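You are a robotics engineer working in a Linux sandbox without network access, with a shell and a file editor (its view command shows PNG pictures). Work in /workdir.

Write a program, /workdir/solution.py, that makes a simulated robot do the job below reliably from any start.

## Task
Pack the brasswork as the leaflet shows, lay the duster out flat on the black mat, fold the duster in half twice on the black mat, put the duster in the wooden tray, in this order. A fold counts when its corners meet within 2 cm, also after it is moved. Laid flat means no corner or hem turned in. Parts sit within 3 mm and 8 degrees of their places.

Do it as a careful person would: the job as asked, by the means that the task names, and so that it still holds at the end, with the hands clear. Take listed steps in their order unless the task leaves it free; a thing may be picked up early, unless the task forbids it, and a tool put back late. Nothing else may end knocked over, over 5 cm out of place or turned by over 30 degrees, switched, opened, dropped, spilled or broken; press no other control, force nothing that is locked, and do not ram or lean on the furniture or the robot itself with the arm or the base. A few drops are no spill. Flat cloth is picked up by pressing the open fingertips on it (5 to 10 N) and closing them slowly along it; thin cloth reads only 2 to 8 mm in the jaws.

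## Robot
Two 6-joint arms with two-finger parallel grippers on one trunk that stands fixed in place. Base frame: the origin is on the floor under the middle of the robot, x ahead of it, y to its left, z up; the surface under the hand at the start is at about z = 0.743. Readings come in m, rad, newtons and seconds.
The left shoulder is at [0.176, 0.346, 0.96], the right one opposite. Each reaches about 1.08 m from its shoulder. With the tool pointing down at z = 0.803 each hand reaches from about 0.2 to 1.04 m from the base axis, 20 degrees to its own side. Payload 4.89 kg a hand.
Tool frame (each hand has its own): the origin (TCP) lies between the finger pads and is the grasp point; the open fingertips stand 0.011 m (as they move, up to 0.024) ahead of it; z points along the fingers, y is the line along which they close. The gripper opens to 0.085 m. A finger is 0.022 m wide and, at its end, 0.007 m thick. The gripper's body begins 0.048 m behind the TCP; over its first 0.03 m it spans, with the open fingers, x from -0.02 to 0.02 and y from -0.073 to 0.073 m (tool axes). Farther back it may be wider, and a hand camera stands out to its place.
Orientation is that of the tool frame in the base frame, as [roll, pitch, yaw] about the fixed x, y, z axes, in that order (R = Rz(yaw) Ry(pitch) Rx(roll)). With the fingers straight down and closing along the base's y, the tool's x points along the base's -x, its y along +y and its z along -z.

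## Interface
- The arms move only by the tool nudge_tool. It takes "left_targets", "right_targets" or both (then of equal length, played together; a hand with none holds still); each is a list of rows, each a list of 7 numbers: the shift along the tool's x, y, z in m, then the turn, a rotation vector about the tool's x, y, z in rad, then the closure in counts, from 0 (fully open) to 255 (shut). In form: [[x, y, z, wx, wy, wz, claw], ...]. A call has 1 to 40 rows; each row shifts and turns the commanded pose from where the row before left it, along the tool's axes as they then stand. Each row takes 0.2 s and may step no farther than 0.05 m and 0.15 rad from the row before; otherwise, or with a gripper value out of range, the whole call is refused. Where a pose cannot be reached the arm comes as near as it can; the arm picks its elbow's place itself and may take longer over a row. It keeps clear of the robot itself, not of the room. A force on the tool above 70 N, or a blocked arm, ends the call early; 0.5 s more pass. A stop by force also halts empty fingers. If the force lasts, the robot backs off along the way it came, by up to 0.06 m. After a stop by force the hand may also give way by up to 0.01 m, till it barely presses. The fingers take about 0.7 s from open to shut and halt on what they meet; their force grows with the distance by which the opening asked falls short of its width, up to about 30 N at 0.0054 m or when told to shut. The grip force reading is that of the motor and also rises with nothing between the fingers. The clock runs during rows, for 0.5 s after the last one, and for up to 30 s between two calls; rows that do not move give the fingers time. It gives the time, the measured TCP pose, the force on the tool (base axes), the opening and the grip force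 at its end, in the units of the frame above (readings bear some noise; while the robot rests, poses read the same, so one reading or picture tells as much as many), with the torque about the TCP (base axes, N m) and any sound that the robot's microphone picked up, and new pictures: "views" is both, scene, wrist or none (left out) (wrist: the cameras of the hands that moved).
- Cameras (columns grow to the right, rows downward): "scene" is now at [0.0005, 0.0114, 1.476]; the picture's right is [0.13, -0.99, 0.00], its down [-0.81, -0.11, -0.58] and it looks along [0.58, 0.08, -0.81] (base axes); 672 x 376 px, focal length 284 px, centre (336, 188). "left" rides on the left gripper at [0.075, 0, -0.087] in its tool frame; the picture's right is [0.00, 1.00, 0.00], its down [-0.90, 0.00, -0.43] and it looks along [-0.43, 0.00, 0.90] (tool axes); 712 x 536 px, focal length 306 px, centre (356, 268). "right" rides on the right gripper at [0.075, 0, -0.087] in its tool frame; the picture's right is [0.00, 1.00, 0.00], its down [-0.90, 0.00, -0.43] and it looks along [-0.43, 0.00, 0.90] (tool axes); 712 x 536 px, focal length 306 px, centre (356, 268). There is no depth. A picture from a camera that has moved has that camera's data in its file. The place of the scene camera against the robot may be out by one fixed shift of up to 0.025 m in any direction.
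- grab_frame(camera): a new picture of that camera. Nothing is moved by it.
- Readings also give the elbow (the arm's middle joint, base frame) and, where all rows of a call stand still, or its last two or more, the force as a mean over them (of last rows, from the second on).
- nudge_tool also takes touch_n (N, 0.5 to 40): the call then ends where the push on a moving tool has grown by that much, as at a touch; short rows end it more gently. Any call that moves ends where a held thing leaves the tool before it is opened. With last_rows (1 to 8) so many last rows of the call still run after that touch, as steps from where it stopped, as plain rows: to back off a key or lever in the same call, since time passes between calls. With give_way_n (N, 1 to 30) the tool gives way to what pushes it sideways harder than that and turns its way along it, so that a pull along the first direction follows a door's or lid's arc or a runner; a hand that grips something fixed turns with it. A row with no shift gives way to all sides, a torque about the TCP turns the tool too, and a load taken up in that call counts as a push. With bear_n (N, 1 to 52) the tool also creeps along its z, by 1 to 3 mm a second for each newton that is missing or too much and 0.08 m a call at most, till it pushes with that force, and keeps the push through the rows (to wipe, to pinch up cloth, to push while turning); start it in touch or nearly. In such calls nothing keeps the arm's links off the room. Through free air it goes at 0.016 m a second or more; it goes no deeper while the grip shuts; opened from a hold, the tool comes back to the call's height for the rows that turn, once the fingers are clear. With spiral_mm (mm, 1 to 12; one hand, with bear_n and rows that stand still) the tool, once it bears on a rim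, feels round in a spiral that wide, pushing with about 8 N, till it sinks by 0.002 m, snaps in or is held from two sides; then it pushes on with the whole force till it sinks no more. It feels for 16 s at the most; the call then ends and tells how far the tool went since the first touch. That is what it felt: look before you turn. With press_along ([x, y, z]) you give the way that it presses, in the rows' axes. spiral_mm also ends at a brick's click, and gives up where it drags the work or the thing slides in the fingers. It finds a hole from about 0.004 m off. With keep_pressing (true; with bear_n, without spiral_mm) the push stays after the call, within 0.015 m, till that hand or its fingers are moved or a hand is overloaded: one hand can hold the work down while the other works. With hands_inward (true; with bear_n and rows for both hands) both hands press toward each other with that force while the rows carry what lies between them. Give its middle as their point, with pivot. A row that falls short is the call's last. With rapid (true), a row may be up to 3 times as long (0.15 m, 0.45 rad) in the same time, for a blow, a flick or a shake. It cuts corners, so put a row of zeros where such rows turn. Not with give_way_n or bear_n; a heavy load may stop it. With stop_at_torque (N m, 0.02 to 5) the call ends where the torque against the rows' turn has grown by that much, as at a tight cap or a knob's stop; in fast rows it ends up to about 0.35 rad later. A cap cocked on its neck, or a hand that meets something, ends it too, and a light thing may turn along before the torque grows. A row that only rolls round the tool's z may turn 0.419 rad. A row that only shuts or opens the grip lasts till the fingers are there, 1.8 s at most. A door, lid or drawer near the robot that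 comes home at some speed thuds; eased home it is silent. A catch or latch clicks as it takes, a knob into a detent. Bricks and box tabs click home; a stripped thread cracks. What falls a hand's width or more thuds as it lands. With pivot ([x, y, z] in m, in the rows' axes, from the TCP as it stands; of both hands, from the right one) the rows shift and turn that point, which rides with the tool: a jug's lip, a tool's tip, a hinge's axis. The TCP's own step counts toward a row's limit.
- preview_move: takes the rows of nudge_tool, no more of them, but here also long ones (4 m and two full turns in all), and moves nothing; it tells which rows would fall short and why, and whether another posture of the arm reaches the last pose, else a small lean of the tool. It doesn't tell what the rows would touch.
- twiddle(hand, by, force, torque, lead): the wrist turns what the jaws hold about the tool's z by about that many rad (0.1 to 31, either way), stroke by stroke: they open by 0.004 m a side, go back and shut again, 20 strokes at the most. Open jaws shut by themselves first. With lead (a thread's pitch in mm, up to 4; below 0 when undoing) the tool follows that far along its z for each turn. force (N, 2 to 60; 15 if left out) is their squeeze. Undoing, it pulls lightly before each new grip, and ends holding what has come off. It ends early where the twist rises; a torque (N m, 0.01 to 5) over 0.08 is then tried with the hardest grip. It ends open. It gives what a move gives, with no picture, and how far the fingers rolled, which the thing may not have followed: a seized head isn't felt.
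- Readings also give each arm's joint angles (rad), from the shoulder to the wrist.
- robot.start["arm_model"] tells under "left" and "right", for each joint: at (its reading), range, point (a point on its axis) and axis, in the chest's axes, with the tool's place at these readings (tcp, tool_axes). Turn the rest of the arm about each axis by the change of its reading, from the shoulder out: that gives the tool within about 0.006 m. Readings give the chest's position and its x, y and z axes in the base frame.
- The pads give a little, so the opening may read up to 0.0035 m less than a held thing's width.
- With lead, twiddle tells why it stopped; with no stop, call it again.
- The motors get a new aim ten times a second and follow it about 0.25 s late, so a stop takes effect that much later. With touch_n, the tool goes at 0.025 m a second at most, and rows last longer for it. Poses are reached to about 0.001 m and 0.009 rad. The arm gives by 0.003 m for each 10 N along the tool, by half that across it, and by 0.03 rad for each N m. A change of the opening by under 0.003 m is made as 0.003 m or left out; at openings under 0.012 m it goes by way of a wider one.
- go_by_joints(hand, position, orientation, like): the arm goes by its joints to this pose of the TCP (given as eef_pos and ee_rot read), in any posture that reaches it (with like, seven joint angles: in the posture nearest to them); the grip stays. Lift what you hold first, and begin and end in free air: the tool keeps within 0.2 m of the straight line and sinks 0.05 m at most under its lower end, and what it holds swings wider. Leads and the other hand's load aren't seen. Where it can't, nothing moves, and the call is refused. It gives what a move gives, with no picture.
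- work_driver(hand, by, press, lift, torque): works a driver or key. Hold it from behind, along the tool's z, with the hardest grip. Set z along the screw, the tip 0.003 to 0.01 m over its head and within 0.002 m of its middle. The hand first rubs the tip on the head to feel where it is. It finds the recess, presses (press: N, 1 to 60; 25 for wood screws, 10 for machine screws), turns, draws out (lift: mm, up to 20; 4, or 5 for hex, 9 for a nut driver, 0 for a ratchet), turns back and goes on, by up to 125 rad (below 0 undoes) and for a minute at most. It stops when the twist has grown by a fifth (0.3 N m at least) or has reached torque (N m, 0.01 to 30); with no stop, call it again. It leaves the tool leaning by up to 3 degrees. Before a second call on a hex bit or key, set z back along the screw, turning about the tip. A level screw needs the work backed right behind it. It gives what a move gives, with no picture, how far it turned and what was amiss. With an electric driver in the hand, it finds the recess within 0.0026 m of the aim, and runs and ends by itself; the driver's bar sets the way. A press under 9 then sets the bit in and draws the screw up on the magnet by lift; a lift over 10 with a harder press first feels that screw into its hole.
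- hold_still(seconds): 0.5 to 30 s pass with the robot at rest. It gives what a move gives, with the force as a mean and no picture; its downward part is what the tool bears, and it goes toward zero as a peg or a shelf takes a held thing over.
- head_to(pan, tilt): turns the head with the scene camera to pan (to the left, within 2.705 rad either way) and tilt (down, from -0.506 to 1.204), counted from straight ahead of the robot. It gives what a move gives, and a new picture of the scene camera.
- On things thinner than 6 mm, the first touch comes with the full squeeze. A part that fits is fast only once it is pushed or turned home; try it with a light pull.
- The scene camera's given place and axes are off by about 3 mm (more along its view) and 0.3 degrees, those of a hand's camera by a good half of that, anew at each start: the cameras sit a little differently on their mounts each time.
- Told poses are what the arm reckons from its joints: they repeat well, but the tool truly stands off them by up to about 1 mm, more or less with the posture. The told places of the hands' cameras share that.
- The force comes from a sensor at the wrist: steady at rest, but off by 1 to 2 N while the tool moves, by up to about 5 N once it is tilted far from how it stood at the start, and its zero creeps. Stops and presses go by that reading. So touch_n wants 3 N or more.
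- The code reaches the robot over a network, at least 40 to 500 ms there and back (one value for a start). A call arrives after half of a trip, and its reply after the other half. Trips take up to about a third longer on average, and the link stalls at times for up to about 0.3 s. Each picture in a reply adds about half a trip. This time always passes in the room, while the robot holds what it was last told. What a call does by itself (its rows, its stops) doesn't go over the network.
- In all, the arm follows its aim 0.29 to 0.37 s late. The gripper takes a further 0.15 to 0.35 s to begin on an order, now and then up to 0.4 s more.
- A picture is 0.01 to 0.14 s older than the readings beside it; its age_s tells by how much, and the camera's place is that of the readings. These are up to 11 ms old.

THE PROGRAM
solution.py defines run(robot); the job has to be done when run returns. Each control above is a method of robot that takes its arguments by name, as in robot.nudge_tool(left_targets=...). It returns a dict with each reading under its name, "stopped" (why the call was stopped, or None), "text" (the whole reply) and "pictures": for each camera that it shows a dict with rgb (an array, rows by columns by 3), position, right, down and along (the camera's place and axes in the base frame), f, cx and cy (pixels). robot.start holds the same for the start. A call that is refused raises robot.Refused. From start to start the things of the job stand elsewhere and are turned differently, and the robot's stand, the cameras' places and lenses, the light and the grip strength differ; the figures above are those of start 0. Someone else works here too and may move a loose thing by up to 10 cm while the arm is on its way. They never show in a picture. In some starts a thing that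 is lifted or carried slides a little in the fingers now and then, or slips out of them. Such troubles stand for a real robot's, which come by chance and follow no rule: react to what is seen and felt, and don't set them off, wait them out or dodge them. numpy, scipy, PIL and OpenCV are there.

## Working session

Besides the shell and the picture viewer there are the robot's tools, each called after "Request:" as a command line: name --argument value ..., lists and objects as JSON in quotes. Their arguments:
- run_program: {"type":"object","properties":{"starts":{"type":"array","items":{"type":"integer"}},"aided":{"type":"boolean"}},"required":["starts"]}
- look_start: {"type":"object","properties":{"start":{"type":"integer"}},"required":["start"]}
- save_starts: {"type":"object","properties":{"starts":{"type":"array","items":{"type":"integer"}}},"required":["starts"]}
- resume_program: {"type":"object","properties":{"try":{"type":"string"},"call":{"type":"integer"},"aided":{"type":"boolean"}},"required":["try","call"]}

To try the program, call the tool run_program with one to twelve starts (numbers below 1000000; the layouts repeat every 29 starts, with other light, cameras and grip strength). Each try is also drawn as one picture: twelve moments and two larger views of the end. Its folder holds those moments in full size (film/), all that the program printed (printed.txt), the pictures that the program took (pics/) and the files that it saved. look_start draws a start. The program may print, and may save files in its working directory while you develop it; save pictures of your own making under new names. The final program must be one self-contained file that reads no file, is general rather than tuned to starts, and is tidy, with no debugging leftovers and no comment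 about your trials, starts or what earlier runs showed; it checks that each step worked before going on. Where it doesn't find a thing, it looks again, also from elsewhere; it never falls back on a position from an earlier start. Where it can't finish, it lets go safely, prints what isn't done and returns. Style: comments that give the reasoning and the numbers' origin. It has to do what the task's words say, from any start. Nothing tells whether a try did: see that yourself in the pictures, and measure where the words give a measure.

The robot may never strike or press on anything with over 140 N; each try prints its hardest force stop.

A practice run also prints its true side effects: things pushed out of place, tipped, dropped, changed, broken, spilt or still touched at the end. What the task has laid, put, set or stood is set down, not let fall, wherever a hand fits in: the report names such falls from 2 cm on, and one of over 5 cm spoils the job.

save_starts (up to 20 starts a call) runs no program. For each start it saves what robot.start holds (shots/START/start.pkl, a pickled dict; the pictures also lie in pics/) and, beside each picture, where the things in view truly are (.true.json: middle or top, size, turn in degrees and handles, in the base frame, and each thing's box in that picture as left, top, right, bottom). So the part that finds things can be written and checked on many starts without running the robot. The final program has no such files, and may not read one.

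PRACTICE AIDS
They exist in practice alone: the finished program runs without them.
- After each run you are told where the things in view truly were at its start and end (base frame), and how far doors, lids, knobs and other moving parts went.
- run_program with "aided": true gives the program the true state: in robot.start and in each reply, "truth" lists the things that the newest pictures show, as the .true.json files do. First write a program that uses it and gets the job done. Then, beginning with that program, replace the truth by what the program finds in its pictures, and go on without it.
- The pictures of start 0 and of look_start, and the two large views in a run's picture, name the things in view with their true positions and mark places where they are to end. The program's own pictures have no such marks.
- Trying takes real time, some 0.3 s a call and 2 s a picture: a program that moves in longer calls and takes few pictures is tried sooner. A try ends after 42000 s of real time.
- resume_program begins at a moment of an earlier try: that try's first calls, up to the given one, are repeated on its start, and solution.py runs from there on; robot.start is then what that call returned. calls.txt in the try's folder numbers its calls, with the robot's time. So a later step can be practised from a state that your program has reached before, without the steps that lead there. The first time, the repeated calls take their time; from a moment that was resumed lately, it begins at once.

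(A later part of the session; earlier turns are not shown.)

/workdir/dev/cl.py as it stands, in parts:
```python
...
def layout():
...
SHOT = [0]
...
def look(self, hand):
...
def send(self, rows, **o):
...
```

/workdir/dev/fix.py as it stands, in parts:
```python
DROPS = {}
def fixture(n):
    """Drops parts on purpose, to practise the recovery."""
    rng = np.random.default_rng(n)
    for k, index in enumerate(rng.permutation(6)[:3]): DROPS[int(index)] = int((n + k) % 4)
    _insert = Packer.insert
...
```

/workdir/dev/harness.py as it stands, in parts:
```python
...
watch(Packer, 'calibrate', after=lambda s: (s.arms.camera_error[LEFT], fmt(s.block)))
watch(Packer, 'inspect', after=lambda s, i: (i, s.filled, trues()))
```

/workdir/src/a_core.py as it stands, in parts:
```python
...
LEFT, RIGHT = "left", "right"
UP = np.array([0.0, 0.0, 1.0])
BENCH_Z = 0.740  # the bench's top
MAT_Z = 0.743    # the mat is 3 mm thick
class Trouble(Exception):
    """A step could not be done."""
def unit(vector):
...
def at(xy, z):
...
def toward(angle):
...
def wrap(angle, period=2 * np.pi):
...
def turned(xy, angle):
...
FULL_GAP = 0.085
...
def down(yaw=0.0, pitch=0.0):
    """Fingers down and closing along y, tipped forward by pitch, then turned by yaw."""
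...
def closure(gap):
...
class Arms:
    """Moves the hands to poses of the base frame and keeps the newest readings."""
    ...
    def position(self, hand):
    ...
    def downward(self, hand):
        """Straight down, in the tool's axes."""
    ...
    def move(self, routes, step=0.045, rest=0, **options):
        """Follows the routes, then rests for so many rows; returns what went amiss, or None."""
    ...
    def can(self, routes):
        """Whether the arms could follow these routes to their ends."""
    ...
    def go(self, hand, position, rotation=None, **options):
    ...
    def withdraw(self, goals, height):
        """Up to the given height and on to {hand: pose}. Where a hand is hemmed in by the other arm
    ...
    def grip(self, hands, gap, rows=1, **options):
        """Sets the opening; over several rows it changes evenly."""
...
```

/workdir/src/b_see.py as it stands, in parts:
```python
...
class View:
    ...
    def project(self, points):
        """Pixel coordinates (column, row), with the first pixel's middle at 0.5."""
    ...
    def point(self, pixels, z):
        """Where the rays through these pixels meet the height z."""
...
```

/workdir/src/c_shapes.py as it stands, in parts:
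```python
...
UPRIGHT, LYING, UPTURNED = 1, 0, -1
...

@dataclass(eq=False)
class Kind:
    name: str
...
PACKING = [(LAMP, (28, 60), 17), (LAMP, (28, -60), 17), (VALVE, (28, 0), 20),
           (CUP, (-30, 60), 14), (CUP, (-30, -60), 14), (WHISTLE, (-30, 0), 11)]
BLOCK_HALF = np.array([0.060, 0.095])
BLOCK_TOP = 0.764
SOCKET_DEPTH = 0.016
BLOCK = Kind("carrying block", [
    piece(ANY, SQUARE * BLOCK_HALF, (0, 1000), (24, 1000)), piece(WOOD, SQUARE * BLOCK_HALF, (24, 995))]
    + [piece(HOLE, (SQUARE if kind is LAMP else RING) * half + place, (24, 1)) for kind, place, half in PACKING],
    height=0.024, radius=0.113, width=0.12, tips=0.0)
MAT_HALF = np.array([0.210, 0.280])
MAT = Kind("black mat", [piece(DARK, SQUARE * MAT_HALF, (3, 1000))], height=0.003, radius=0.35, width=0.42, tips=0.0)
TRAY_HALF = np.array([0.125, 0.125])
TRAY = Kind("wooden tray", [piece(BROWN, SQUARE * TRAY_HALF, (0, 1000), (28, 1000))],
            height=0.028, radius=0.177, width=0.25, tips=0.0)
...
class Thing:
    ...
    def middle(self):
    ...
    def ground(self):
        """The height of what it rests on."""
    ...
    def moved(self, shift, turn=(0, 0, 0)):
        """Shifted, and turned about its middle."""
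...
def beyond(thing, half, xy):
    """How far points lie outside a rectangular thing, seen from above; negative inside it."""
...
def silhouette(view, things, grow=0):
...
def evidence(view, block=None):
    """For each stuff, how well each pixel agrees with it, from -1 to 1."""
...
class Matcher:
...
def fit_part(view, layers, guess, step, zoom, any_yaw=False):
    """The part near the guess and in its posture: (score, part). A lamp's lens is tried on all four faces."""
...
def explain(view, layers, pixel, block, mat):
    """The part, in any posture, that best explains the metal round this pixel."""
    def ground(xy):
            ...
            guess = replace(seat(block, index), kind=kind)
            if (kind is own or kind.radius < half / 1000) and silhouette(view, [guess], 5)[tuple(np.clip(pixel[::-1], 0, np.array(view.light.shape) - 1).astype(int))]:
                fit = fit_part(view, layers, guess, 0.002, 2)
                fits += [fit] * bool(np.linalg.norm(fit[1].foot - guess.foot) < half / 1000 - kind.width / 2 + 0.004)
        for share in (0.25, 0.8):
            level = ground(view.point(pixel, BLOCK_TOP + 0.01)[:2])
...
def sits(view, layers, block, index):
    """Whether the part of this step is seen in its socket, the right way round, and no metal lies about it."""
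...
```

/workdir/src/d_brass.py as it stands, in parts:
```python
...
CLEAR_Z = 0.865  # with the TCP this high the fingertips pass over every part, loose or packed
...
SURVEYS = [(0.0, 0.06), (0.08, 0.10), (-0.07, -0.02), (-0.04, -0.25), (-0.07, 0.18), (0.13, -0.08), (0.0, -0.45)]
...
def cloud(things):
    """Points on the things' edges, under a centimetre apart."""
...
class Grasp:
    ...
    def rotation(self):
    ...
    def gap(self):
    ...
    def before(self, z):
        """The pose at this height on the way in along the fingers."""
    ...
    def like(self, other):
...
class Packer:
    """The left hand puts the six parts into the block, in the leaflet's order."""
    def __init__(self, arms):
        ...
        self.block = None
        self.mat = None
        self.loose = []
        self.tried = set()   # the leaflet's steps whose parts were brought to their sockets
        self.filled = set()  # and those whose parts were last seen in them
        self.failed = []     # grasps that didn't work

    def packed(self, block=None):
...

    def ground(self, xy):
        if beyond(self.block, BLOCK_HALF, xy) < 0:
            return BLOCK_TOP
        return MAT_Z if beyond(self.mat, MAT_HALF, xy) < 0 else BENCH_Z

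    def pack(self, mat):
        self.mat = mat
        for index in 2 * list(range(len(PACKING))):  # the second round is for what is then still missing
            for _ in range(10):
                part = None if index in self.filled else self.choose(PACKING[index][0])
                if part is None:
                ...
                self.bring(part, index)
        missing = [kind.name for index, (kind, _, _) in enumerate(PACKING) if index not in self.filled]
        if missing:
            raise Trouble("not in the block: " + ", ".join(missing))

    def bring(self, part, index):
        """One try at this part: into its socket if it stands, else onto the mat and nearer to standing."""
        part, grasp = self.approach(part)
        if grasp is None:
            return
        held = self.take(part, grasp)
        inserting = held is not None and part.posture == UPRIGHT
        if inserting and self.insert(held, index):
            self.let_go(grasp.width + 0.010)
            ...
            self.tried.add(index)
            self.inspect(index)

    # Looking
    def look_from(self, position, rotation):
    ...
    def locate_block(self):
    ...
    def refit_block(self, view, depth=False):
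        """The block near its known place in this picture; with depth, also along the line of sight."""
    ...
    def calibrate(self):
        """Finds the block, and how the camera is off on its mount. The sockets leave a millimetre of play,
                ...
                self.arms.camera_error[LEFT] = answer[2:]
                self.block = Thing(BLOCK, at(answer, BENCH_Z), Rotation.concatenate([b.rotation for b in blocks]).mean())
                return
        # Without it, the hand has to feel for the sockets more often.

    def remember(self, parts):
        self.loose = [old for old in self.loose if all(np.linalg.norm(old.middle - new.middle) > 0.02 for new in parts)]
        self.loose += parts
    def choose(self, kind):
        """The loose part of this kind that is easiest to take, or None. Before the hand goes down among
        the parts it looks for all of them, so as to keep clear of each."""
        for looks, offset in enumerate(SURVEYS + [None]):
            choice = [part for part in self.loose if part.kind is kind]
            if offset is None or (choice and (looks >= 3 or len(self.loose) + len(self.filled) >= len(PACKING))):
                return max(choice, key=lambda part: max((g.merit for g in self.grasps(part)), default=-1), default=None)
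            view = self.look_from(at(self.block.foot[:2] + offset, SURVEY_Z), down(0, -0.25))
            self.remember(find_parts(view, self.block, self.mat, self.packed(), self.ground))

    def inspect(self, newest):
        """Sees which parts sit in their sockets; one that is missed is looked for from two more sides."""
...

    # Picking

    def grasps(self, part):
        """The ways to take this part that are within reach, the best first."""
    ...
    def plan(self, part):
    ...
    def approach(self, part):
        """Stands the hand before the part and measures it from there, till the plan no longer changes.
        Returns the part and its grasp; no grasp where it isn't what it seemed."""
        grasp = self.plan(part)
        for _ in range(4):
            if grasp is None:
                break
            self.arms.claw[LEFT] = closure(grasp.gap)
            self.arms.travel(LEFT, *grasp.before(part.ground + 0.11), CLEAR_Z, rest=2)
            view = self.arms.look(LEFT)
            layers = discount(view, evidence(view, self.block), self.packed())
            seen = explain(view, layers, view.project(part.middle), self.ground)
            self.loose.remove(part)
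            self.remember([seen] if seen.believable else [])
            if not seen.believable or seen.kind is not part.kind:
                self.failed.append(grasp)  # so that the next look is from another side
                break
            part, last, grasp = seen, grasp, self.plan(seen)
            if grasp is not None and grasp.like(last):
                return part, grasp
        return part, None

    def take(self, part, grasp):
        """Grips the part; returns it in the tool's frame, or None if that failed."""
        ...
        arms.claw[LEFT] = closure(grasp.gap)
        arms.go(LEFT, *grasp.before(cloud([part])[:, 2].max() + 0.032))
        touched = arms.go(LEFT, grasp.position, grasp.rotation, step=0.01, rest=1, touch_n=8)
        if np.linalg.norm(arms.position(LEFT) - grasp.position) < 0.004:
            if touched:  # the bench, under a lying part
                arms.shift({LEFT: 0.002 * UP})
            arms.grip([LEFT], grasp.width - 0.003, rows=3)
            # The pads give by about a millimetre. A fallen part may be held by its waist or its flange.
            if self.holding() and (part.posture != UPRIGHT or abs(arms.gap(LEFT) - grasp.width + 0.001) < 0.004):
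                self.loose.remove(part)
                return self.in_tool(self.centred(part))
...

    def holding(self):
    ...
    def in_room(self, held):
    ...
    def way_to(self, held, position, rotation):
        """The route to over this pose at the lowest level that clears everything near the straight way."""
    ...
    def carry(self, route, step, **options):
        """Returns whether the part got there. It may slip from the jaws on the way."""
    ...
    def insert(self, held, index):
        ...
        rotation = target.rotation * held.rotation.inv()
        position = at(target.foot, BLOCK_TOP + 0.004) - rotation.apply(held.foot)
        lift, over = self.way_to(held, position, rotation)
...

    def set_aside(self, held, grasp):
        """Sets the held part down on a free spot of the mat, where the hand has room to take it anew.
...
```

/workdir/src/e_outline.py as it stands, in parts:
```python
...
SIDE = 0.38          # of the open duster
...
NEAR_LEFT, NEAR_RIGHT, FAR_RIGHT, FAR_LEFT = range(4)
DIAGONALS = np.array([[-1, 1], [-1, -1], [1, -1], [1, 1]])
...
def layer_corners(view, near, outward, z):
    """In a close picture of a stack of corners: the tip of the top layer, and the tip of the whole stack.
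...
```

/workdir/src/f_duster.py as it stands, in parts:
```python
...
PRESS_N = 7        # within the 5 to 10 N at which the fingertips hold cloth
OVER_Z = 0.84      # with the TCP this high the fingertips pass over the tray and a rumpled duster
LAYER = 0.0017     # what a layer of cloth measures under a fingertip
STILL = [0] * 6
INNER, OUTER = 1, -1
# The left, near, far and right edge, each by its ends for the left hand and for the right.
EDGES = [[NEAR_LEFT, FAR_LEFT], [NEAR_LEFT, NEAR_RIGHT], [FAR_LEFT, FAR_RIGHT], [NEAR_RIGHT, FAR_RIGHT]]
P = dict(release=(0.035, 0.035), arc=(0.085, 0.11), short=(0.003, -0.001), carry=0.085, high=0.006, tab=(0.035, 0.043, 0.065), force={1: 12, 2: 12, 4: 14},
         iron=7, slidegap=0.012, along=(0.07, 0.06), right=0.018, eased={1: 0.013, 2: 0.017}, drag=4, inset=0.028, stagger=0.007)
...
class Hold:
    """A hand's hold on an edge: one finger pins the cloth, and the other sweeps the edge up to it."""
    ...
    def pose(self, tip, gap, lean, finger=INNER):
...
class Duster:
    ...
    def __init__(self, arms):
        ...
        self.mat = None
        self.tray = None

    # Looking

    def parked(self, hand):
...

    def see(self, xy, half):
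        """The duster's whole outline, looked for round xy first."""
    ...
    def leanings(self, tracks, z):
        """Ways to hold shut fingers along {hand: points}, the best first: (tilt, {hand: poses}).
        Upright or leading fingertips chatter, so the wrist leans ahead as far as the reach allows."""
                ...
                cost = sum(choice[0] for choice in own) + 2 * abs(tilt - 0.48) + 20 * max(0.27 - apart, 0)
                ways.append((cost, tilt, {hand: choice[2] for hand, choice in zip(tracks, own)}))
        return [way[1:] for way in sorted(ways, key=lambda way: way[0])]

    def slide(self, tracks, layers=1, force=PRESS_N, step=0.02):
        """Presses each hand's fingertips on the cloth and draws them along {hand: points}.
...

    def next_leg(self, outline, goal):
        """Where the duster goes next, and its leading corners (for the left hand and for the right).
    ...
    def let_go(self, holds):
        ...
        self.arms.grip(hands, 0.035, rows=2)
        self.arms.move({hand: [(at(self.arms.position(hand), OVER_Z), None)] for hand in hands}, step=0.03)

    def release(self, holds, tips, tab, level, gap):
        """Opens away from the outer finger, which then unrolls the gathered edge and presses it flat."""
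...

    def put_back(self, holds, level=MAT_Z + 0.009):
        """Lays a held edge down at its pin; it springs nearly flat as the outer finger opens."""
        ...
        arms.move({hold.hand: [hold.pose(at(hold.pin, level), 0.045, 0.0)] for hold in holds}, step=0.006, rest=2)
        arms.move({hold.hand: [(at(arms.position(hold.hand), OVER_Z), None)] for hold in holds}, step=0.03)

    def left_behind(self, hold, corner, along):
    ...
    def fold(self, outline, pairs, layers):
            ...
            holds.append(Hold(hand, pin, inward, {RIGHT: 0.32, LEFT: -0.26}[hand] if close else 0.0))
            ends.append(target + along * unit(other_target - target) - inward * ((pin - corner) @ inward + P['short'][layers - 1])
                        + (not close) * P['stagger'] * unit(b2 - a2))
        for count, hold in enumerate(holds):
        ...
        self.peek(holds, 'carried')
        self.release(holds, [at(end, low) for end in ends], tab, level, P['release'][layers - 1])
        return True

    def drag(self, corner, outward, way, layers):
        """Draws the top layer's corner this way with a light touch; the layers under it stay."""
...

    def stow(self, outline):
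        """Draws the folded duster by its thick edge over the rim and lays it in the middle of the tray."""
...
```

View /workdir/dev/m.png

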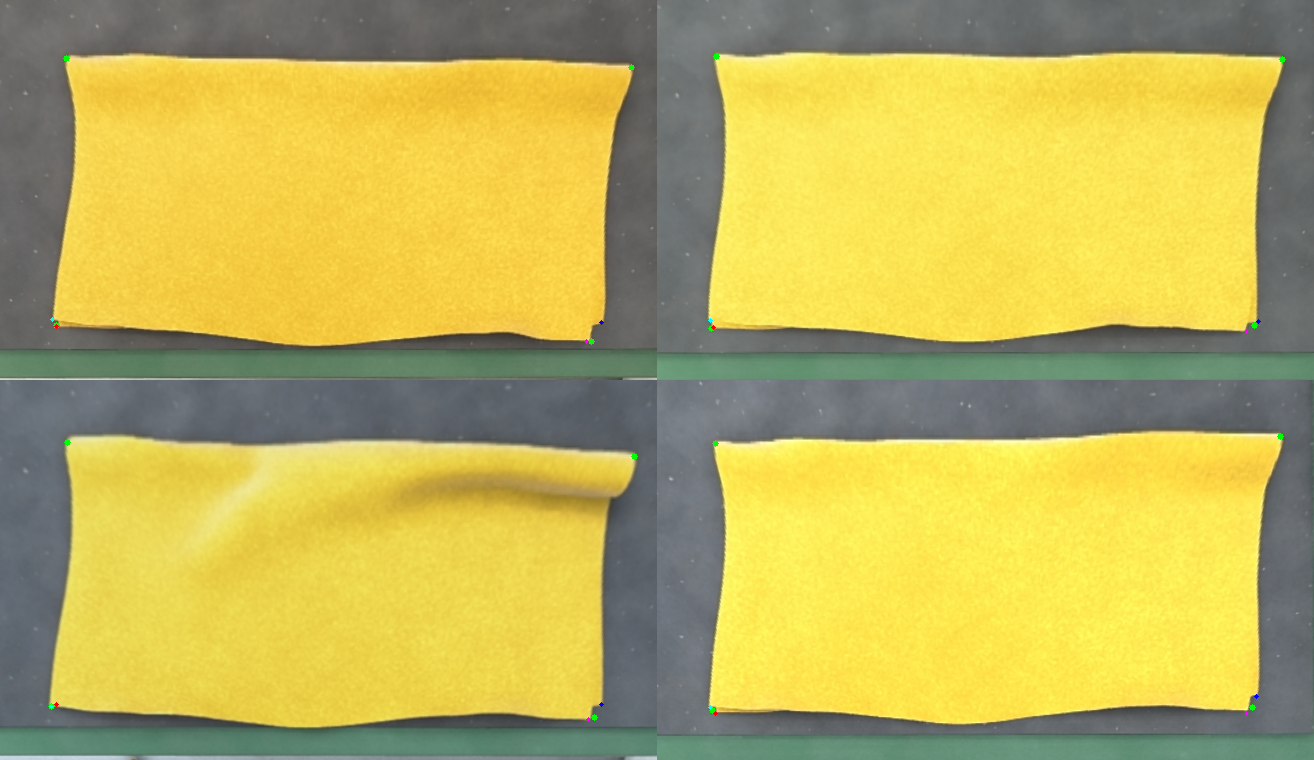

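```bash
cd /workdir; cp -r src /tmp/src_026; python - <<'EOF'
p='src/d_brass.py'; s=open(p).read()
def rep(a,b):
    global s
    assert s.count(a)==1,(s.count(a),a)
    s=s.replace(a,b)
rep('''    def ground(self, xy):
        if beyond(self.block, BLOCK_HALF, xy) < 0:
            return BLOCK_TOP
        return MAT_Z if beyond(self.mat, MAT_HALF, xy) < 0 else BENCH_Z

''','''    def failures(self, part):
        return sum(np.linalg.norm((grasp.position - part.middle)[:2]) < 0.04 for grasp in self.failed)

''')
rep("for _ in range(10):\n                part = None","for _ in range(8):\n                part = None")
rep('''        part, grasp = self.approach(part)
        if grasp is None:
            return
        held = self.take(part, grasp)
        inserting = held is not None and part.posture == UPRIGHT
''','''        part, grasp = self.approach(part)
        if grasp is None:
            return
        held = self.take(part, grasp)
        inserting = held is not None and part.posture == UPRIGHT and part.kind is PACKING[index][0] and part.believable
''')
rep('''        self.mat = None
        self.loose = []
''','''        self.mat = None
        self.sighting = None  # (side, the block as it was last seen from there), to tell how it has moved
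        self.loose = []
''')
rep('''        """The loose part of this kind that is easiest to take, or None. Before the hand goes down among
        the parts it looks for all of them, so as to keep clear of each."""
        for looks, offset in enumerate(SURVEYS + [None]):
            choice = [part for part in self.loose if part.kind is kind]
''','''        """The loose part of this kind that is easiest to take, or None; but first what has fallen on the block.
        Before the hand goes down among the parts it looks for all of them, so as to keep clear of each."""
        for looks, offset in enumerate(SURVEYS + [None]):
            choice = ([part for part in self.loose if part.on_block and self.failures(part) < 6]
                      or [part for part in self.loose if part.kind is kind])
''')
rep("self.packed(), self.ground))\n\n    def inspect","self.packed()))\n\n    def inspect")
a=s.index("    def inspect(self, newest):"); b=s.index("    # Picking")
s=s[:a]+'''    def view_block(self, side=0.0):
        """A picture of the block, and the block in it. The camera looks at the lenses over the round row,
        and no finger is in its way."""
        for _ in range(2):
            view = self.look_from(at(self.block.foot, 0.90), down(self.block.yaw + side, 0.15))
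            block = self.refit_block(view)
            if block.match > 0.7:
                break
            self.locate_block()
        return view, block

    def follow_block(self, seen):
        """Moves the known block by as much as it has moved in the pictures from one place: the camera's
        errors are the same in both."""
        if self.sighting is not None:
            turn = wrap(seen.yaw - self.sighting.yaw)
            self.block = Thing(BLOCK, seen.foot + self.bias, seen.rotation)
        self.sighting = seen

    def inspect(self, expected):
        """Sees which parts sit in their sockets; one that is missed is looked for from two more sides."""
        seated = set()
        for side in (0.0, 0.5, -0.5):
            view, block = self.view_block(side)
            layers = evidence(view, block)
            seated |= {index for index in self.tried - seated if sits(view, layers, block, index)}
            if side == 0.0:  # a part that feels for its socket may shift the block
                self.filled = seated
                self.block = self.refit_block(view).moved(self.bias[:3], self.bias[3:])
            if seated >= expected:
                break
        self.filled = seated

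'''+s[b:]
a=s.index("    def follow_block"); b=s.index("    def inspect(self, expected)")
s=s[:a]+s[b:]
rep("        self.sighting = None  # (side, the block as it was last seen from there), to tell how it has moved\n","        self.bias = (0, (0, 0, 0))  # the shift and turn from the block as view_block sees it to the true one\n")
rep("self.refit_block(view).moved(self.bias[:3], self.bias[3:])","self.refit_block(view).moved(*self.bias)")
rep("            self.inspect(index)\n","            self.inspect(self.filled | {index})\n")
rep('''Rotation.concatenate([b.rotation for b in blocks]).mean())
                return
''','''Rotation.concatenate([b.rotation for b in blocks]).mean())
                _, seen = self.view_block()
                if np.linalg.norm(self.block.foot - seen.foot) < 0.002:
                    self.bias = (self.block.foot - seen.foot, UP * wrap(self.block.yaw - seen.yaw))
                return
''')
rep('''        Returns the part and its grasp; no grasp where it isn't what it seemed."""
        grasp = self.plan(part)
        for _ in range(4):
            if grasp is None:
                break
''','''        Returns the part and its grasp; no grasp where it isn't what it seemed."""
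        grasp = self.plan(part)
        for _ in range(3):
            if grasp is None:
                self.failed += self.grasps(part)[:1]
                break
''')
rep('''            seen = explain(view, layers, view.project(part.middle), self.ground)
            self.loose.remove(part)
            self.remember([seen] if seen.believable else [])
            if not seen.believable or seen.kind is not part.kind:
                self.failed.append(grasp)  # so that the next look is from another side
                break
            part, last, grasp = seen, grasp, self.plan(seen)
            if grasp is not None and grasp.like(last):
                return part, grasp
        return part, None
''','''            seen = explain(view, layers, view.project(part.middle), self.block, self.mat)
            # A part that leans on something fits no shape well; after two looks it is taken as it seems.
            accepted = (seen.believable and seen.kind is part.kind) or (seen.match > 0 and self.failures(part) >= 2)
            self.loose.remove(part)
            self.remember([seen] if accepted or seen.believable else [])
            if not accepted:
                self.failed.append(grasp)  # so that the next look is from another side
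                return part, None
            part, last, grasp = seen, grasp, self.plan(seen)
            if grasp is not None and grasp.like(last):
                break
        return part, grasp
''')
rep('''        arms.go(LEFT, *grasp.before(cloud([part])[:, 2].max() + 0.032))
''','''        arms.move({LEFT: [grasp.before(part.ground + 0.11), grasp.before(cloud([part])[:, 2].max() + 0.032)]})
''')
rep('''grasp.position) < 0.004:
            if touched:  # the bench, under a lying part
''','''grasp.position) < (0.012 if part.posture == LYING else 0.004):
            if touched:  # what a lying part rests on
''')
rep('''            if self.holding() and (part.posture != UPRIGHT or abs(arms.gap(LEFT) - grasp.width + 0.001) < 0.004):
''','''            if self.holding() and (part.posture != UPRIGHT or self.failures(part) >= 2
                                   or abs(arms.gap(LEFT) - grasp.width + 0.001) < 0.004):
''')
a=s.index("        position = at(target.foot, BLOCK_TOP + 0.004)"); b=s.index("    def set_aside")
s=s[:a]+'''        position = at(target.foot, BLOCK_TOP + 0.0025) - rotation.apply(held.foot)
        lift, over = self.way_to(held, position, rotation)
        if not (self.carry([lift], 0.025) and self.carry([over], 0.035, rest=1)
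                and self.carry([(position + 0.01 * UP, rotation)], 0.02, rest=1)):
            return False
        # A pose is reached to a millimetre, which is all the play that there is; short moves do better.
        for _ in range(4):
            touched = arms.go(LEFT, position, rotation, step=0.004, rest=1, touch_n=5)
            if touched or np.linalg.norm((arms.position(LEFT) - position)[:2]) < 0.0003:
                break
        if not touched:
            arms.go(LEFT, position - (SOCKET_DEPTH + 0.01) * UP, rotation, step=0.004, touch_n=5)
        # A part that has slid in the jaws touches early; 4 mm deep, the socket has it.
        depth = BLOCK_TOP - self.in_room(held).foot[2]
        if depth > 0.004 or not self.holding():
            return depth > 0.004
        # It is on the rim. Feeling for the socket, it may also sink by up to 8 mm as it tips in the jaws.
        arms.grip([LEFT], 0.0, rows=3, bear_n=8, spiral_mm=5, press_along=arms.downward(LEFT))
        return BLOCK_TOP - self.in_room(held).foot[2] > depth + 0.011

'''+s[b:]
open(p,'w').write(s)

p='src/c_shapes.py'; s=open(p).read()
rep('''            if (kind is own or kind.radius < half / 1000) and silhouette(view, [guess], 5)[tuple(np.clip(pixel[::-1], 0, np.array(view.light.shape) - 1).astype(int))]:
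                fit = fit_part(view, layers, guess, 0.002, 2)
                fits += [fit] * bool(np.linalg.norm(fit[1].foot - guess.foot) < half / 1000 - kind.width / 2 + 0.004)
''','''            aside = np.linalg.norm(view.point(pixel, guess.middle[2]) - guess.middle)
            if (kind is own or kind.radius < half / 1000) and aside < 0.025:
                score, part = fit_part(view, layers, guess, 0.002, 2)
                if np.linalg.norm(part.foot - guess.foot) < half / 1000 - kind.width / 2 + 0.004:
                    fits.append((score, part))
''')
open(p,'w').write(s)

p='src/f_duster.py'; s=open(p).read()
a=s.index("    def slide(self"); b=s.index("    def next_leg")
s=s[:a]+'''    def stance(self, tracks, layers):
        """Poses of shut fingertips along {hand: points} that the arms can follow, or None."""
        arms = self.arms
        aside = {hand: self.parked(hand) for hand in (LEFT, RIGHT) if hand not in tracks}
        if aside:
            arms.withdraw(aside, CLEAR_Z)
        for poses in self.leanings(tracks, MAT_Z + layers * LAYER)[:24:3]:
            if arms.can({hand: [(at(own[0][0], OVER_Z), own[0][1]), *own, (at(own[-1][0], OVER_Z), None)]
                         for hand, own in poses.items()}):
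                arms.claw.update({hand: closure(0.012) for hand in tracks})  # shut tips would pinch a pleat
                return poses
        return None

    def press(self, poses, force, step=0.02, height=OVER_Z, **options):
        """Comes down from this height on the first of {hand: poses} and bears on the cloth through the others."""
        arms = self.arms
        over = {hand: [(at(own[0][0], height), own[0][1]), (own[0][0] + 0.008 * UP, None)] for hand, own in poses.items()}
        # The last millimetres slowly: the arm's mass makes a hard knock of a quick touch.
        if arms.move(over) or arms.move({hand: own[:1] for hand, own in poses.items()}, step=0.002):
            return
        bear = dict(bear_n=force, press_along=arms.downward(next(iter(poses))))
        arms.send({hand: [STILL + [arms.claw[hand]]] * 3 for hand in poses}, **bear, **options)
        rest = {hand: [(at(position, arms.position(hand)[2]), None) for position, _ in own[1:]] for hand, own in poses.items()}
        if all(rest.values()):
            arms.move(rest, step=step, **bear)

    def lift(self, hands, height=OVER_Z):
        self.arms.move({hand: [(at(self.arms.position(hand), height), None)] for hand in hands}, step=0.03)

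    def slide(self, tracks, layers=1, force=PRESS_N, step=0.02):
        """Presses each hand's fingertips on the cloth and draws them along {hand: points}.
        Returns False if the arms can't get there."""
        poses = self.stance(tracks, layers)
        if poses:
            self.press(poses, force, step)
            self.lift(poses)
        return poses is not None

    def iron(self, pin, goals):
        """The right hand holds the folded duster down at pin, and the left one strokes it from there to each
        goal. That takes the humps out of the top layer, and slides over it once it is taut."""
        track = [point for goal in goals for point in (pin + 0.04 * unit(goal - pin), goal)]
        poses = self.stance({LEFT: track, RIGHT: [pin] * len(track)}, 4)
        if poses:
            self.arms.move({hand: [(at(own[0][0], OVER_Z), own[0][1])] for hand, own in poses.items()})
            self.press({RIGHT: poses[RIGHT][:1]}, 15, keep_pressing=True)
            for first in range(0, len(track), 2):
                self.press({LEFT: poses[LEFT][first:first + 2]}, P['stroke'], 0.008, height=MAT_Z + 0.07)
                self.lift([LEFT], MAT_Z + 0.07)
                self.note(Hold(LEFT, 0, 0, 0), 'stroke')
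            self.lift(poses)

'''+s[b:]
rep('''        """Ways to hold shut fingers along {hand: points}, the best first: (tilt, {hand: poses}).''','''        """Ways to hold shut fingers along {hand: points}, the best first, each as {hand: poses}.''')
rep("ways.append((cost, tilt, {hand","ways.append((cost, {hand")
rep("return [way[1:] for way in sorted(ways, key=lambda way: way[0])]","return [poses for _, poses in sorted(ways, key=lambda way: way[0])]")
rep('''        self.arms.move({hand: [(at(self.arms.position(hand), OVER_Z), None)] for hand in hands}, step=0.03)

    def release''','''        self.lift(hands)

    def release''')
rep("        arms.move({hold.hand: [(at(arms.position(hold.hand), OVER_Z), None)] for hold in holds}, step=0.03)\n","        self.lift([hold.hand for hold in holds])\n")
a=s.index("    def release(self"); b=s.index("    def put_back")
s=s[:a]+'''    def release(self, holds, tips, gap):
        """Opens away from the outer finger, which now trails: the gathered edge springs out forward."""
        self.arms.claw.update({hold.hand: closure(gap) for hold in holds})
        self.arms.move({hold.hand: [hold.pose(tip, gap, 0.0, OUTER)] for hold, tip in zip(holds, tips)}, step=0.006, rest=2)

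    def unroll(self, holds, tips, way, level):
        """The trailing finger sweeps out what has stayed curled, and presses it flat."""
        arms = self.arms
        arms.move({hold.hand: [hold.pose(at(tip[:2] + along * hold.inward, level), arms.gap(hold.hand), -0.1, OUTER) for along in (0, way)]
                   for hold, tip in zip(holds, tips)}, step=0.008)
        arms.send({hold.hand: [STILL + [arms.claw[hold.hand]]] * 7 for hold in holds}, bear_n=PRESS_N)

'''+s[b:]
rep('''            ends.append(target + along * unit(other_target - target) - inward * ((pin - corner) @ inward + P['short'][layers - 1])
''','''            ends.append(target + along * unit(other_target - target) - inward * (tab + P['short'][layers - 1][hand == LEFT])
''')
rep('''        self.release(holds, [at(end, low) for end in ends], tab, level, P['release'][layers - 1])
''','''        self.release(holds, [at(end, low) for end in ends], P['release'][layers - 1])
        if not close or P['sweep']:
            self.unroll(holds, ends, tab + 0.002, level + 0.003)
        self.lift(pairs)
        self.note(holds[0], 'released')
''')
a=s.index("P = dict("); b=s.index("@dataclass\nclass Hold")
s=s[:a]+'''P = dict(release=(0.035, 0.045), arc=(0.085, 0.11), short=((0.008, 0.001), (0.003, 0.003)), carry=0.085, high=0.006, tab=(0.035, 0.043, 0.065), force={1: 12, 2: 12, 4: 14},
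         along=(0.07, 0.06), right=0.018, eased={1: 0.013, 2: 0.017}, drag=4, stagger=0.007, sweep=False, stroke=3)


'''+s[b:]
a=s.index("    def drag(self"); b=s.index("    def stow(self")
s=s[:a]+'''    # Folding

    def corners(self, near, outward, layers):
        """The top layer's tip and the whole stack's tip at this corner of the folded duster."""
        return layer_corners(self.look_close(near, outward), near, outward, MAT_Z + layers * LAYER)

    def drag(self, spot, way, layers):
        """Draws the top layer this way with a light touch."""
        hands = (LEFT, RIGHT) if spot[1] > self.mat.foot[1] - 0.05 else (RIGHT, LEFT)
        return any(self.slide({hand: [spot, spot + way]}, layers, force=P['drag'], step=0.005) for hand in hands)

    def fold_in_half(self, flat):
        """Folds the far edge onto the near one; returns the outline."""
        for _ in range(3):
            if self.fold(flat, {RIGHT: (FAR_RIGHT, NEAR_RIGHT), LEFT: (FAR_LEFT, NEAR_LEFT)}, 1):
                break
            flat = self.lay_flat(flat.centre)
        else:
            raise Trouble("the fingers got no hold of the duster's far edge")
        forward = toward(flat.yaw)
        for index in (NEAR_RIGHT, NEAR_LEFT):
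            under, outward = flat.corners[index], unit(flat.corners[index] - flat.centre)
            for trims_left in (2, 1, 0):
                top, _ = self.corners(under, outward, 2)
                short = (top - under) @ forward
                if abs(short) < 0.007 or not trims_left:
                    break
                # Cloth can only be pulled: out by the corner, back from near the fold.
                self.drag(top - 0.04 * outward + (0 if short > 0 else 0.09) * forward, -short * forward, 2)
            self.judge("after the first fold", top, under)
        return self.see(flat.centre - SIDE / 4 * forward, 0.17)

    def fold_in_quarters(self, half):
        """Folds the right edge onto the left one; returns the outline."""
        for _ in range(3):
            if self.fold(half, {RIGHT: (NEAR_RIGHT, NEAR_LEFT), LEFT: (FAR_RIGHT, FAR_LEFT)}, 2):
                break
            half = self.see(half.centre, 0.17)
        else:
            raise Trouble("the fingers got no hold of both layers of the duster")
        under = half.corners[NEAR_LEFT]
        forward, left = toward(half.yaw), toward(half.yaw + np.pi / 2)

        def place(along, inside):
            return under + along * forward - inside * left
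        self.iron(place(0.085, 0.115), [place(0.15, 0.018), place(0.07, 0.008), place(0.018, 0.012)])
        outward = unit(left - forward)
        for trims_left in (2, 1, 0):
            top, stack = self.corners(under, outward, 4)
            # On the way to the tray the top layer creeps back by about this lead.
            way = under + 0.008 * left - top
            way -= left * max(0.6 * way @ left + (stack - under) @ left - 0.014, 0) * (way @ left > 0)
            if np.abs([way @ forward, way @ left]).max() < 0.007 or not trims_left:
                break
            self.drag(top - 0.04 * outward - (0 if way @ left > -0.005 else 0.09) * left, way, 4)
        self.judge("after the second fold", top, stack, under)
        return self.see(place(SIDE / 4, SIDE / 4), 0.14)

    def judge(self, when, *corners):
        apart = max(np.linalg.norm(one - other) for one, other in product(corners, corners))
        print("CORNERS", when, apart)
        if apart > 0.02:
            self.doubts.append(f"{when} the duster's corners are {100 * apart:.1f} cm apart")

    # To the tray

    def put_in_tray(self, outline):
        for _ in range(3):
            self.tray = self.locate(RIGHT, TRAY, TRAY_HALF, [self.tray.foot[:2], self.mat.foot[:2] + TRAY_SIDE])
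            self.stow(outline)
            outline = self.see(self.tray.foot[:2], 0.14)
            if beyond(self.tray, TRAY_HALF, outline.centre) < -0.04:
                break
        else:
            raise Trouble("the duster is not in the tray")
        for slides_left in (2, 1, 0):
            # Seen from above, what lies on the rim seems to stand out a little.
            if beyond(self.tray, TRAY_HALF, outline.points).max() < 0.0:
                break
            if not slides_left:
                raise Trouble("the duster hangs over the tray's rim")
            way = self.tray.foot[:2] - outline.centre  # on the smooth wood it slides as a whole
            self.slide({RIGHT: [outline.centre + way / 2, outline.centre + 1.5 * way]}, 5, step=0.01)
            outline = self.see(self.tray.foot[:2], 0.14)
        self.judge("in the tray", *self.corners(outline.corners[NEAR_LEFT], turned(unit(DIAGONALS[NEAR_LEFT]), outline.yaw), 5))

'''+s[b:]
rep('''        self.tray = None

''','''        self.tray = None
        self.doubts = []  # what was measured outside the task's limits

''')
rep("STILL = [0] * 6\n","TRAY_SIDE = np.array([-0.05, -0.42])  # where the search for the tray begins, from the mat's middle\nSTILL = [0] * 6\n")
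open(p,'w').write(s)
EOF
cat > src/g_run.py <<'EOF'


# ------------------------------------------------------------------------------------- the job

def clear_hands(arms):
    """Sets down whatever a hand still holds, opens it and takes it up out of the way."""
    for hand in (LEFT, RIGHT):
        if arms.claw[hand] == closure(0.0) and arms.gap(hand) > 0.0008:
            arms.go(hand, at(arms.position(hand), BENCH_Z + 0.02), step=0.004, touch_n=5)
        arms.grip([hand], min(arms.gap(hand) + 0.03, FULL_GAP), rows=2)
        arms.withdraw({hand: (at(arms.position(hand), max(arms.position(hand)[2], 0.95)), None)}, CLEAR_Z)


def run(robot):
    arms = Arms(robot)
    packer, duster = Packer(arms), Duster(arms)
    to_do = ["pack the brasswork", "lay the duster flat", "fold it once", "fold it again", "put it in the tray"]
    try:
        arms.go(RIGHT, [0.55, -0.35, 1.0], down())  # out of the left arm's way
        packer.calibrate()
        # The searches begin where the bench has room: the mat right of the block, the tray right of the mat.
        beside = packer.block.foot[:2] - [0.035, 0.395]
        duster.mat = duster.locate(LEFT, MAT, MAT_HALF, [beside, beside + [0.05, -0.1], beside + [-0.05, 0.1]])
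        packer.pack(duster.mat)
        if not packer.missing():
            to_do.remove("pack the brasswork")
        duster.find_tray()
        outline = duster.lay_flat(duster.mat.foot[:2] + [0.22, -0.4])
        to_do.remove("lay the duster flat")
        outline = duster.fold_in_half(outline)
        to_do.remove("fold it once")
        outline = duster.fold_in_quarters(outline)
        to_do.remove("fold it again")
        duster.put_in_tray(outline)
        to_do.remove("put it in the tray")
        arms.withdraw({RIGHT: duster.parked(RIGHT)}, CLEAR_Z)
        packer.inspect(packer.filled)  # it has to hold at the end
    except (Trouble, robot.Refused) as trouble:
        print("Stopped:", trouble)
    clear_hands(arms)
    faults = [f"not done: {step}" for step in to_do] + [f"not in the block: {name}" for name in packer.missing()] + duster.doubts
    print("\n".join(faults) or "All is done.")
EOF
python - <<'EOF'
p='/workdir/src/d_brass.py'; s=open(p).read()
def rep(a,b):
    global s
    assert s.count(a)==1,(s.count(a),a)
    s=s.replace(a,b)
rep('''        missing = [kind.name for index, (kind, _, _) in enumerate(PACKING) if index not in self.filled]
        if missing:
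            raise Trouble("not in the block: " + ", ".join(missing))
''','''
    def missing(self):
        return [kind.name for index, (kind, _, _) in enumerate(PACKING) if index not in self.filled]
''')
open(p,'w').write(s)
p='/workdir/src/f_duster.py'; s=open(p).read()
rep("            self.tray = self.locate(RIGHT, TRAY, TRAY_HALF, [self.tray.foot[:2], self.mat.foot[:2] + TRAY_SIDE])\n","            self.find_tray()\n")
rep("TRAY_SIDE = np.array([-0.05, -0.42])  # where the search for the tray begins, from the mat's middle\n","")
rep('''    def see(self, xy, half):''','''    def find_tray(self):
        places = [self.mat.foot[:2] + offset for offset in ([-0.05, -0.42], [0.08, -0.42], [-0.02, -0.33])]
        self.tray = self.locate(RIGHT, TRAY, TRAY_HALF, places)

    def see(self, xy, half):''')
open(p,'w').write(s)
EOF
cat > dev/e9.py <<'EOF'

_corners = Duster.corners
def _c(self, near, outward, layers):
    r = _corners(self, near, outward, layers); print('TIPS', layers, 'near', np.round(near * 1000), 'top', np.round(r[0] * 1000), 'stack', np.round(r[1] * 1000))
    corners('close %s v%02d' % ({2: 'one' if outward[1] < 0 else 'c3', 4: 'mat', 5: 'tray'}[layers], SHOT[0])); return r
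Duster.corners = _c
def mark(name, text):
    f = getattr(Duster, name)
    def g(self, *a):
        print(text); self.arms.save = True; self.notes = text in ('FOLD1', 'FOLD2'); return f(self, *a)
    setattr(Duster, name, g)
mark('fold_in_half', 'FLAT'); mark('fold_in_quarters', 'FOLD1'); mark('put_in_tray', 'FOLD2')
_pack = Packer.pack
def _p(self, mat):
    _pack(self, mat); print('PACKED'); self.arms.save = True
Packer.pack = _p
def note(self, hold, tag):
    if getattr(self, 'notes', False) and tag in NOTES:
        self.arms.look(hold.hand); corners('note %s %s v%02d' % (hold.hand[0], tag.replace(' ', ''), SHOT[0]))
Duster.note = note; Duster.peek = lambda *a: None
NOTES = ('released', 'stroke', 'lifted')
_run = run
@logged
def run(robot):
    n = layout()
    A, B, D = PLAN.get(n, (0, 0, 0))
    P.update(VA[A]); P.update(VB[B])
    print('layout', n, 'A', A, 'B', B)
    if D: fixture(n, D)
    _run(robot)
    print('DONE')
VA = [dict(), dict(sweep=True, release=(0.035, 0.035))]
VB = [dict(), dict(stroke=5)]
PLAN = {1: (0, 0, 1), 2: (0, 1, 0), 4: (1, 0, 0), 6: (0, 0, 0), 7: (0, 1, 1), 8: (1, 1, 0), 10: (0, 0, 0), 12: (0, 1, 0), 13: (1, 0, 1), 23: (0, 0, 0), 9: (0, 1, 1), 24: (1, 1, 0)}
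EOF
sed -i 's/^def fixture(n):/def fixture(n, count):/; s/rng.permutation(6)\[:3\]): DROPS\[int(index)\] = int((n + k) % 4)/rng.permutation(6)[:count]): DROPS[int(index)] = 2/' dev/fix.py
sed -i 's/after=lambda s, i: (i, s.filled, trues())/after=lambda s, i: (s.filled, fmt(s.block)[15:], trues())/' dev/harness.py
dev/build.sh dev/cl.py dev/fix.py dev/e9.py && time python dev/mock.py 1; dev/br.sh /tmp/mock; grep -E "^(TIPS|CORNERS|SLID|Stopped|not|All|DONE|after|in the)" /tmp/mock/log.txt | cut -c1-170 | tail -32
```

```text
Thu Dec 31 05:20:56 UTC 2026
DONE
t=500.8
== /tmp/mock layout 1 A 0 B 0
S(llvccw) | l m.97 e16 t0 p0 in 0 | l m.97 e159 t0 p-0.3 M-3 in 01 | v m.97 e3 t0 p0 in 012 | c m.98 e6 t0 p0 in 0123 | c m.98 e245 t0 p0 DROP2 lost 0123 S(cw) | c m.98 e290 t0 p0 in 01234 | w m.99 e150 t0 p0 in 012345
SLIDE {'l': ([0.709, 0.156], [0.466, 0.156]), 'r': ([0.709, -0.161], [0.466, -0.161])} () {}
SLID True {'l': [-0.43, 0.08, 0.9], 'r': [-0.43, -0.08, 0.9]}
SLIDE {'l': ([0.463, 0.152], [0.463, 0.223]), 'r': ([0.795, 0.152], [0.795, 0.223])} () {}
SLID True {'l': [-0.33, 0.29, 0.9], 'r': [-0.43, -0.04, 0.9]}
TIPS 2 near [ 438. -131.] top [ 448. -136.] stack [ 449. -136.]
SLIDE {'r': ([0.477, -0.108], [0.466, -0.108])} (2,) {'force': 4, 'step': 0.005}
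SLID True {'r': [-0.4, -0.16, 0.9]}
TIPS 2 near [ 438. -131.] top [ 448. -136.] stack [ 449. -136.]
SLIDE {'r': ([0.477, -0.108], [0.466, -0.108])} (2,) {'force': 4, 'step': 0.005}
SLID True {'r': [-0.4, -0.16, 0.9]}
TIPS 2 near [ 438. -131.] top [ 448. -136.] stack [ 449. -136.]
CORNERS after the first fold 0.011586805205904622
TIPS 2 near [438. 251.] top [448. 245.] stack [449. 245.]
SLIDE {'l': ([0.477, 0.217], [0.466, 0.217])} (2,) {'force': 4, 'step': 0.005}
SLID True {'l': [-0.43, 0.07, 0.9]}
TIPS 2 near [438. 251.] top [448. 245.] stack [449. 245.]
SLIDE {'l': ([0.477, 0.217], [0.466, 0.217])} (2,) {'force': 4, 'step': 0.005}
SLID True {'l': [-0.43, 0.07, 0.9]}
TIPS 2 near [438. 251.] top [448. 245.] stack [449. 245.]
CORNERS after the first fold 0.012028875846616039
TIPS 4 near [449. 246.] top [449. 243.] stack [449. 242.]
SLIDE {'l': ([0.477, 0.214], [0.477, 0.226])} (4,) {'force': 4, 'step': 0.005}
SLID True {'l': [-0.24, 0.37, 0.9]}
TIPS 4 near [449. 246.] top [449. 243.] stack [449. 242.]
SLIDE {'l': ([0.477, 0.214], [0.477, 0.226])} (4,) {'force': 4, 'step': 0.005}
SLID True {'l': [-0.24, 0.37, 0.9]}
TIPS 4 near [449. 246.] top [449. 243.] stack [449. 242.]
CORNERS after the second fold 0.0035133221633945376
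TIPS 5 near [ 479. -247.] top [ 477. -246.] stack [ 478. -246.]
CORNERS in the tray 0.0004999999999999983
All is done.
DONE
real	0m35.425s
user	0m34.510s
sys	0m1.089s
```

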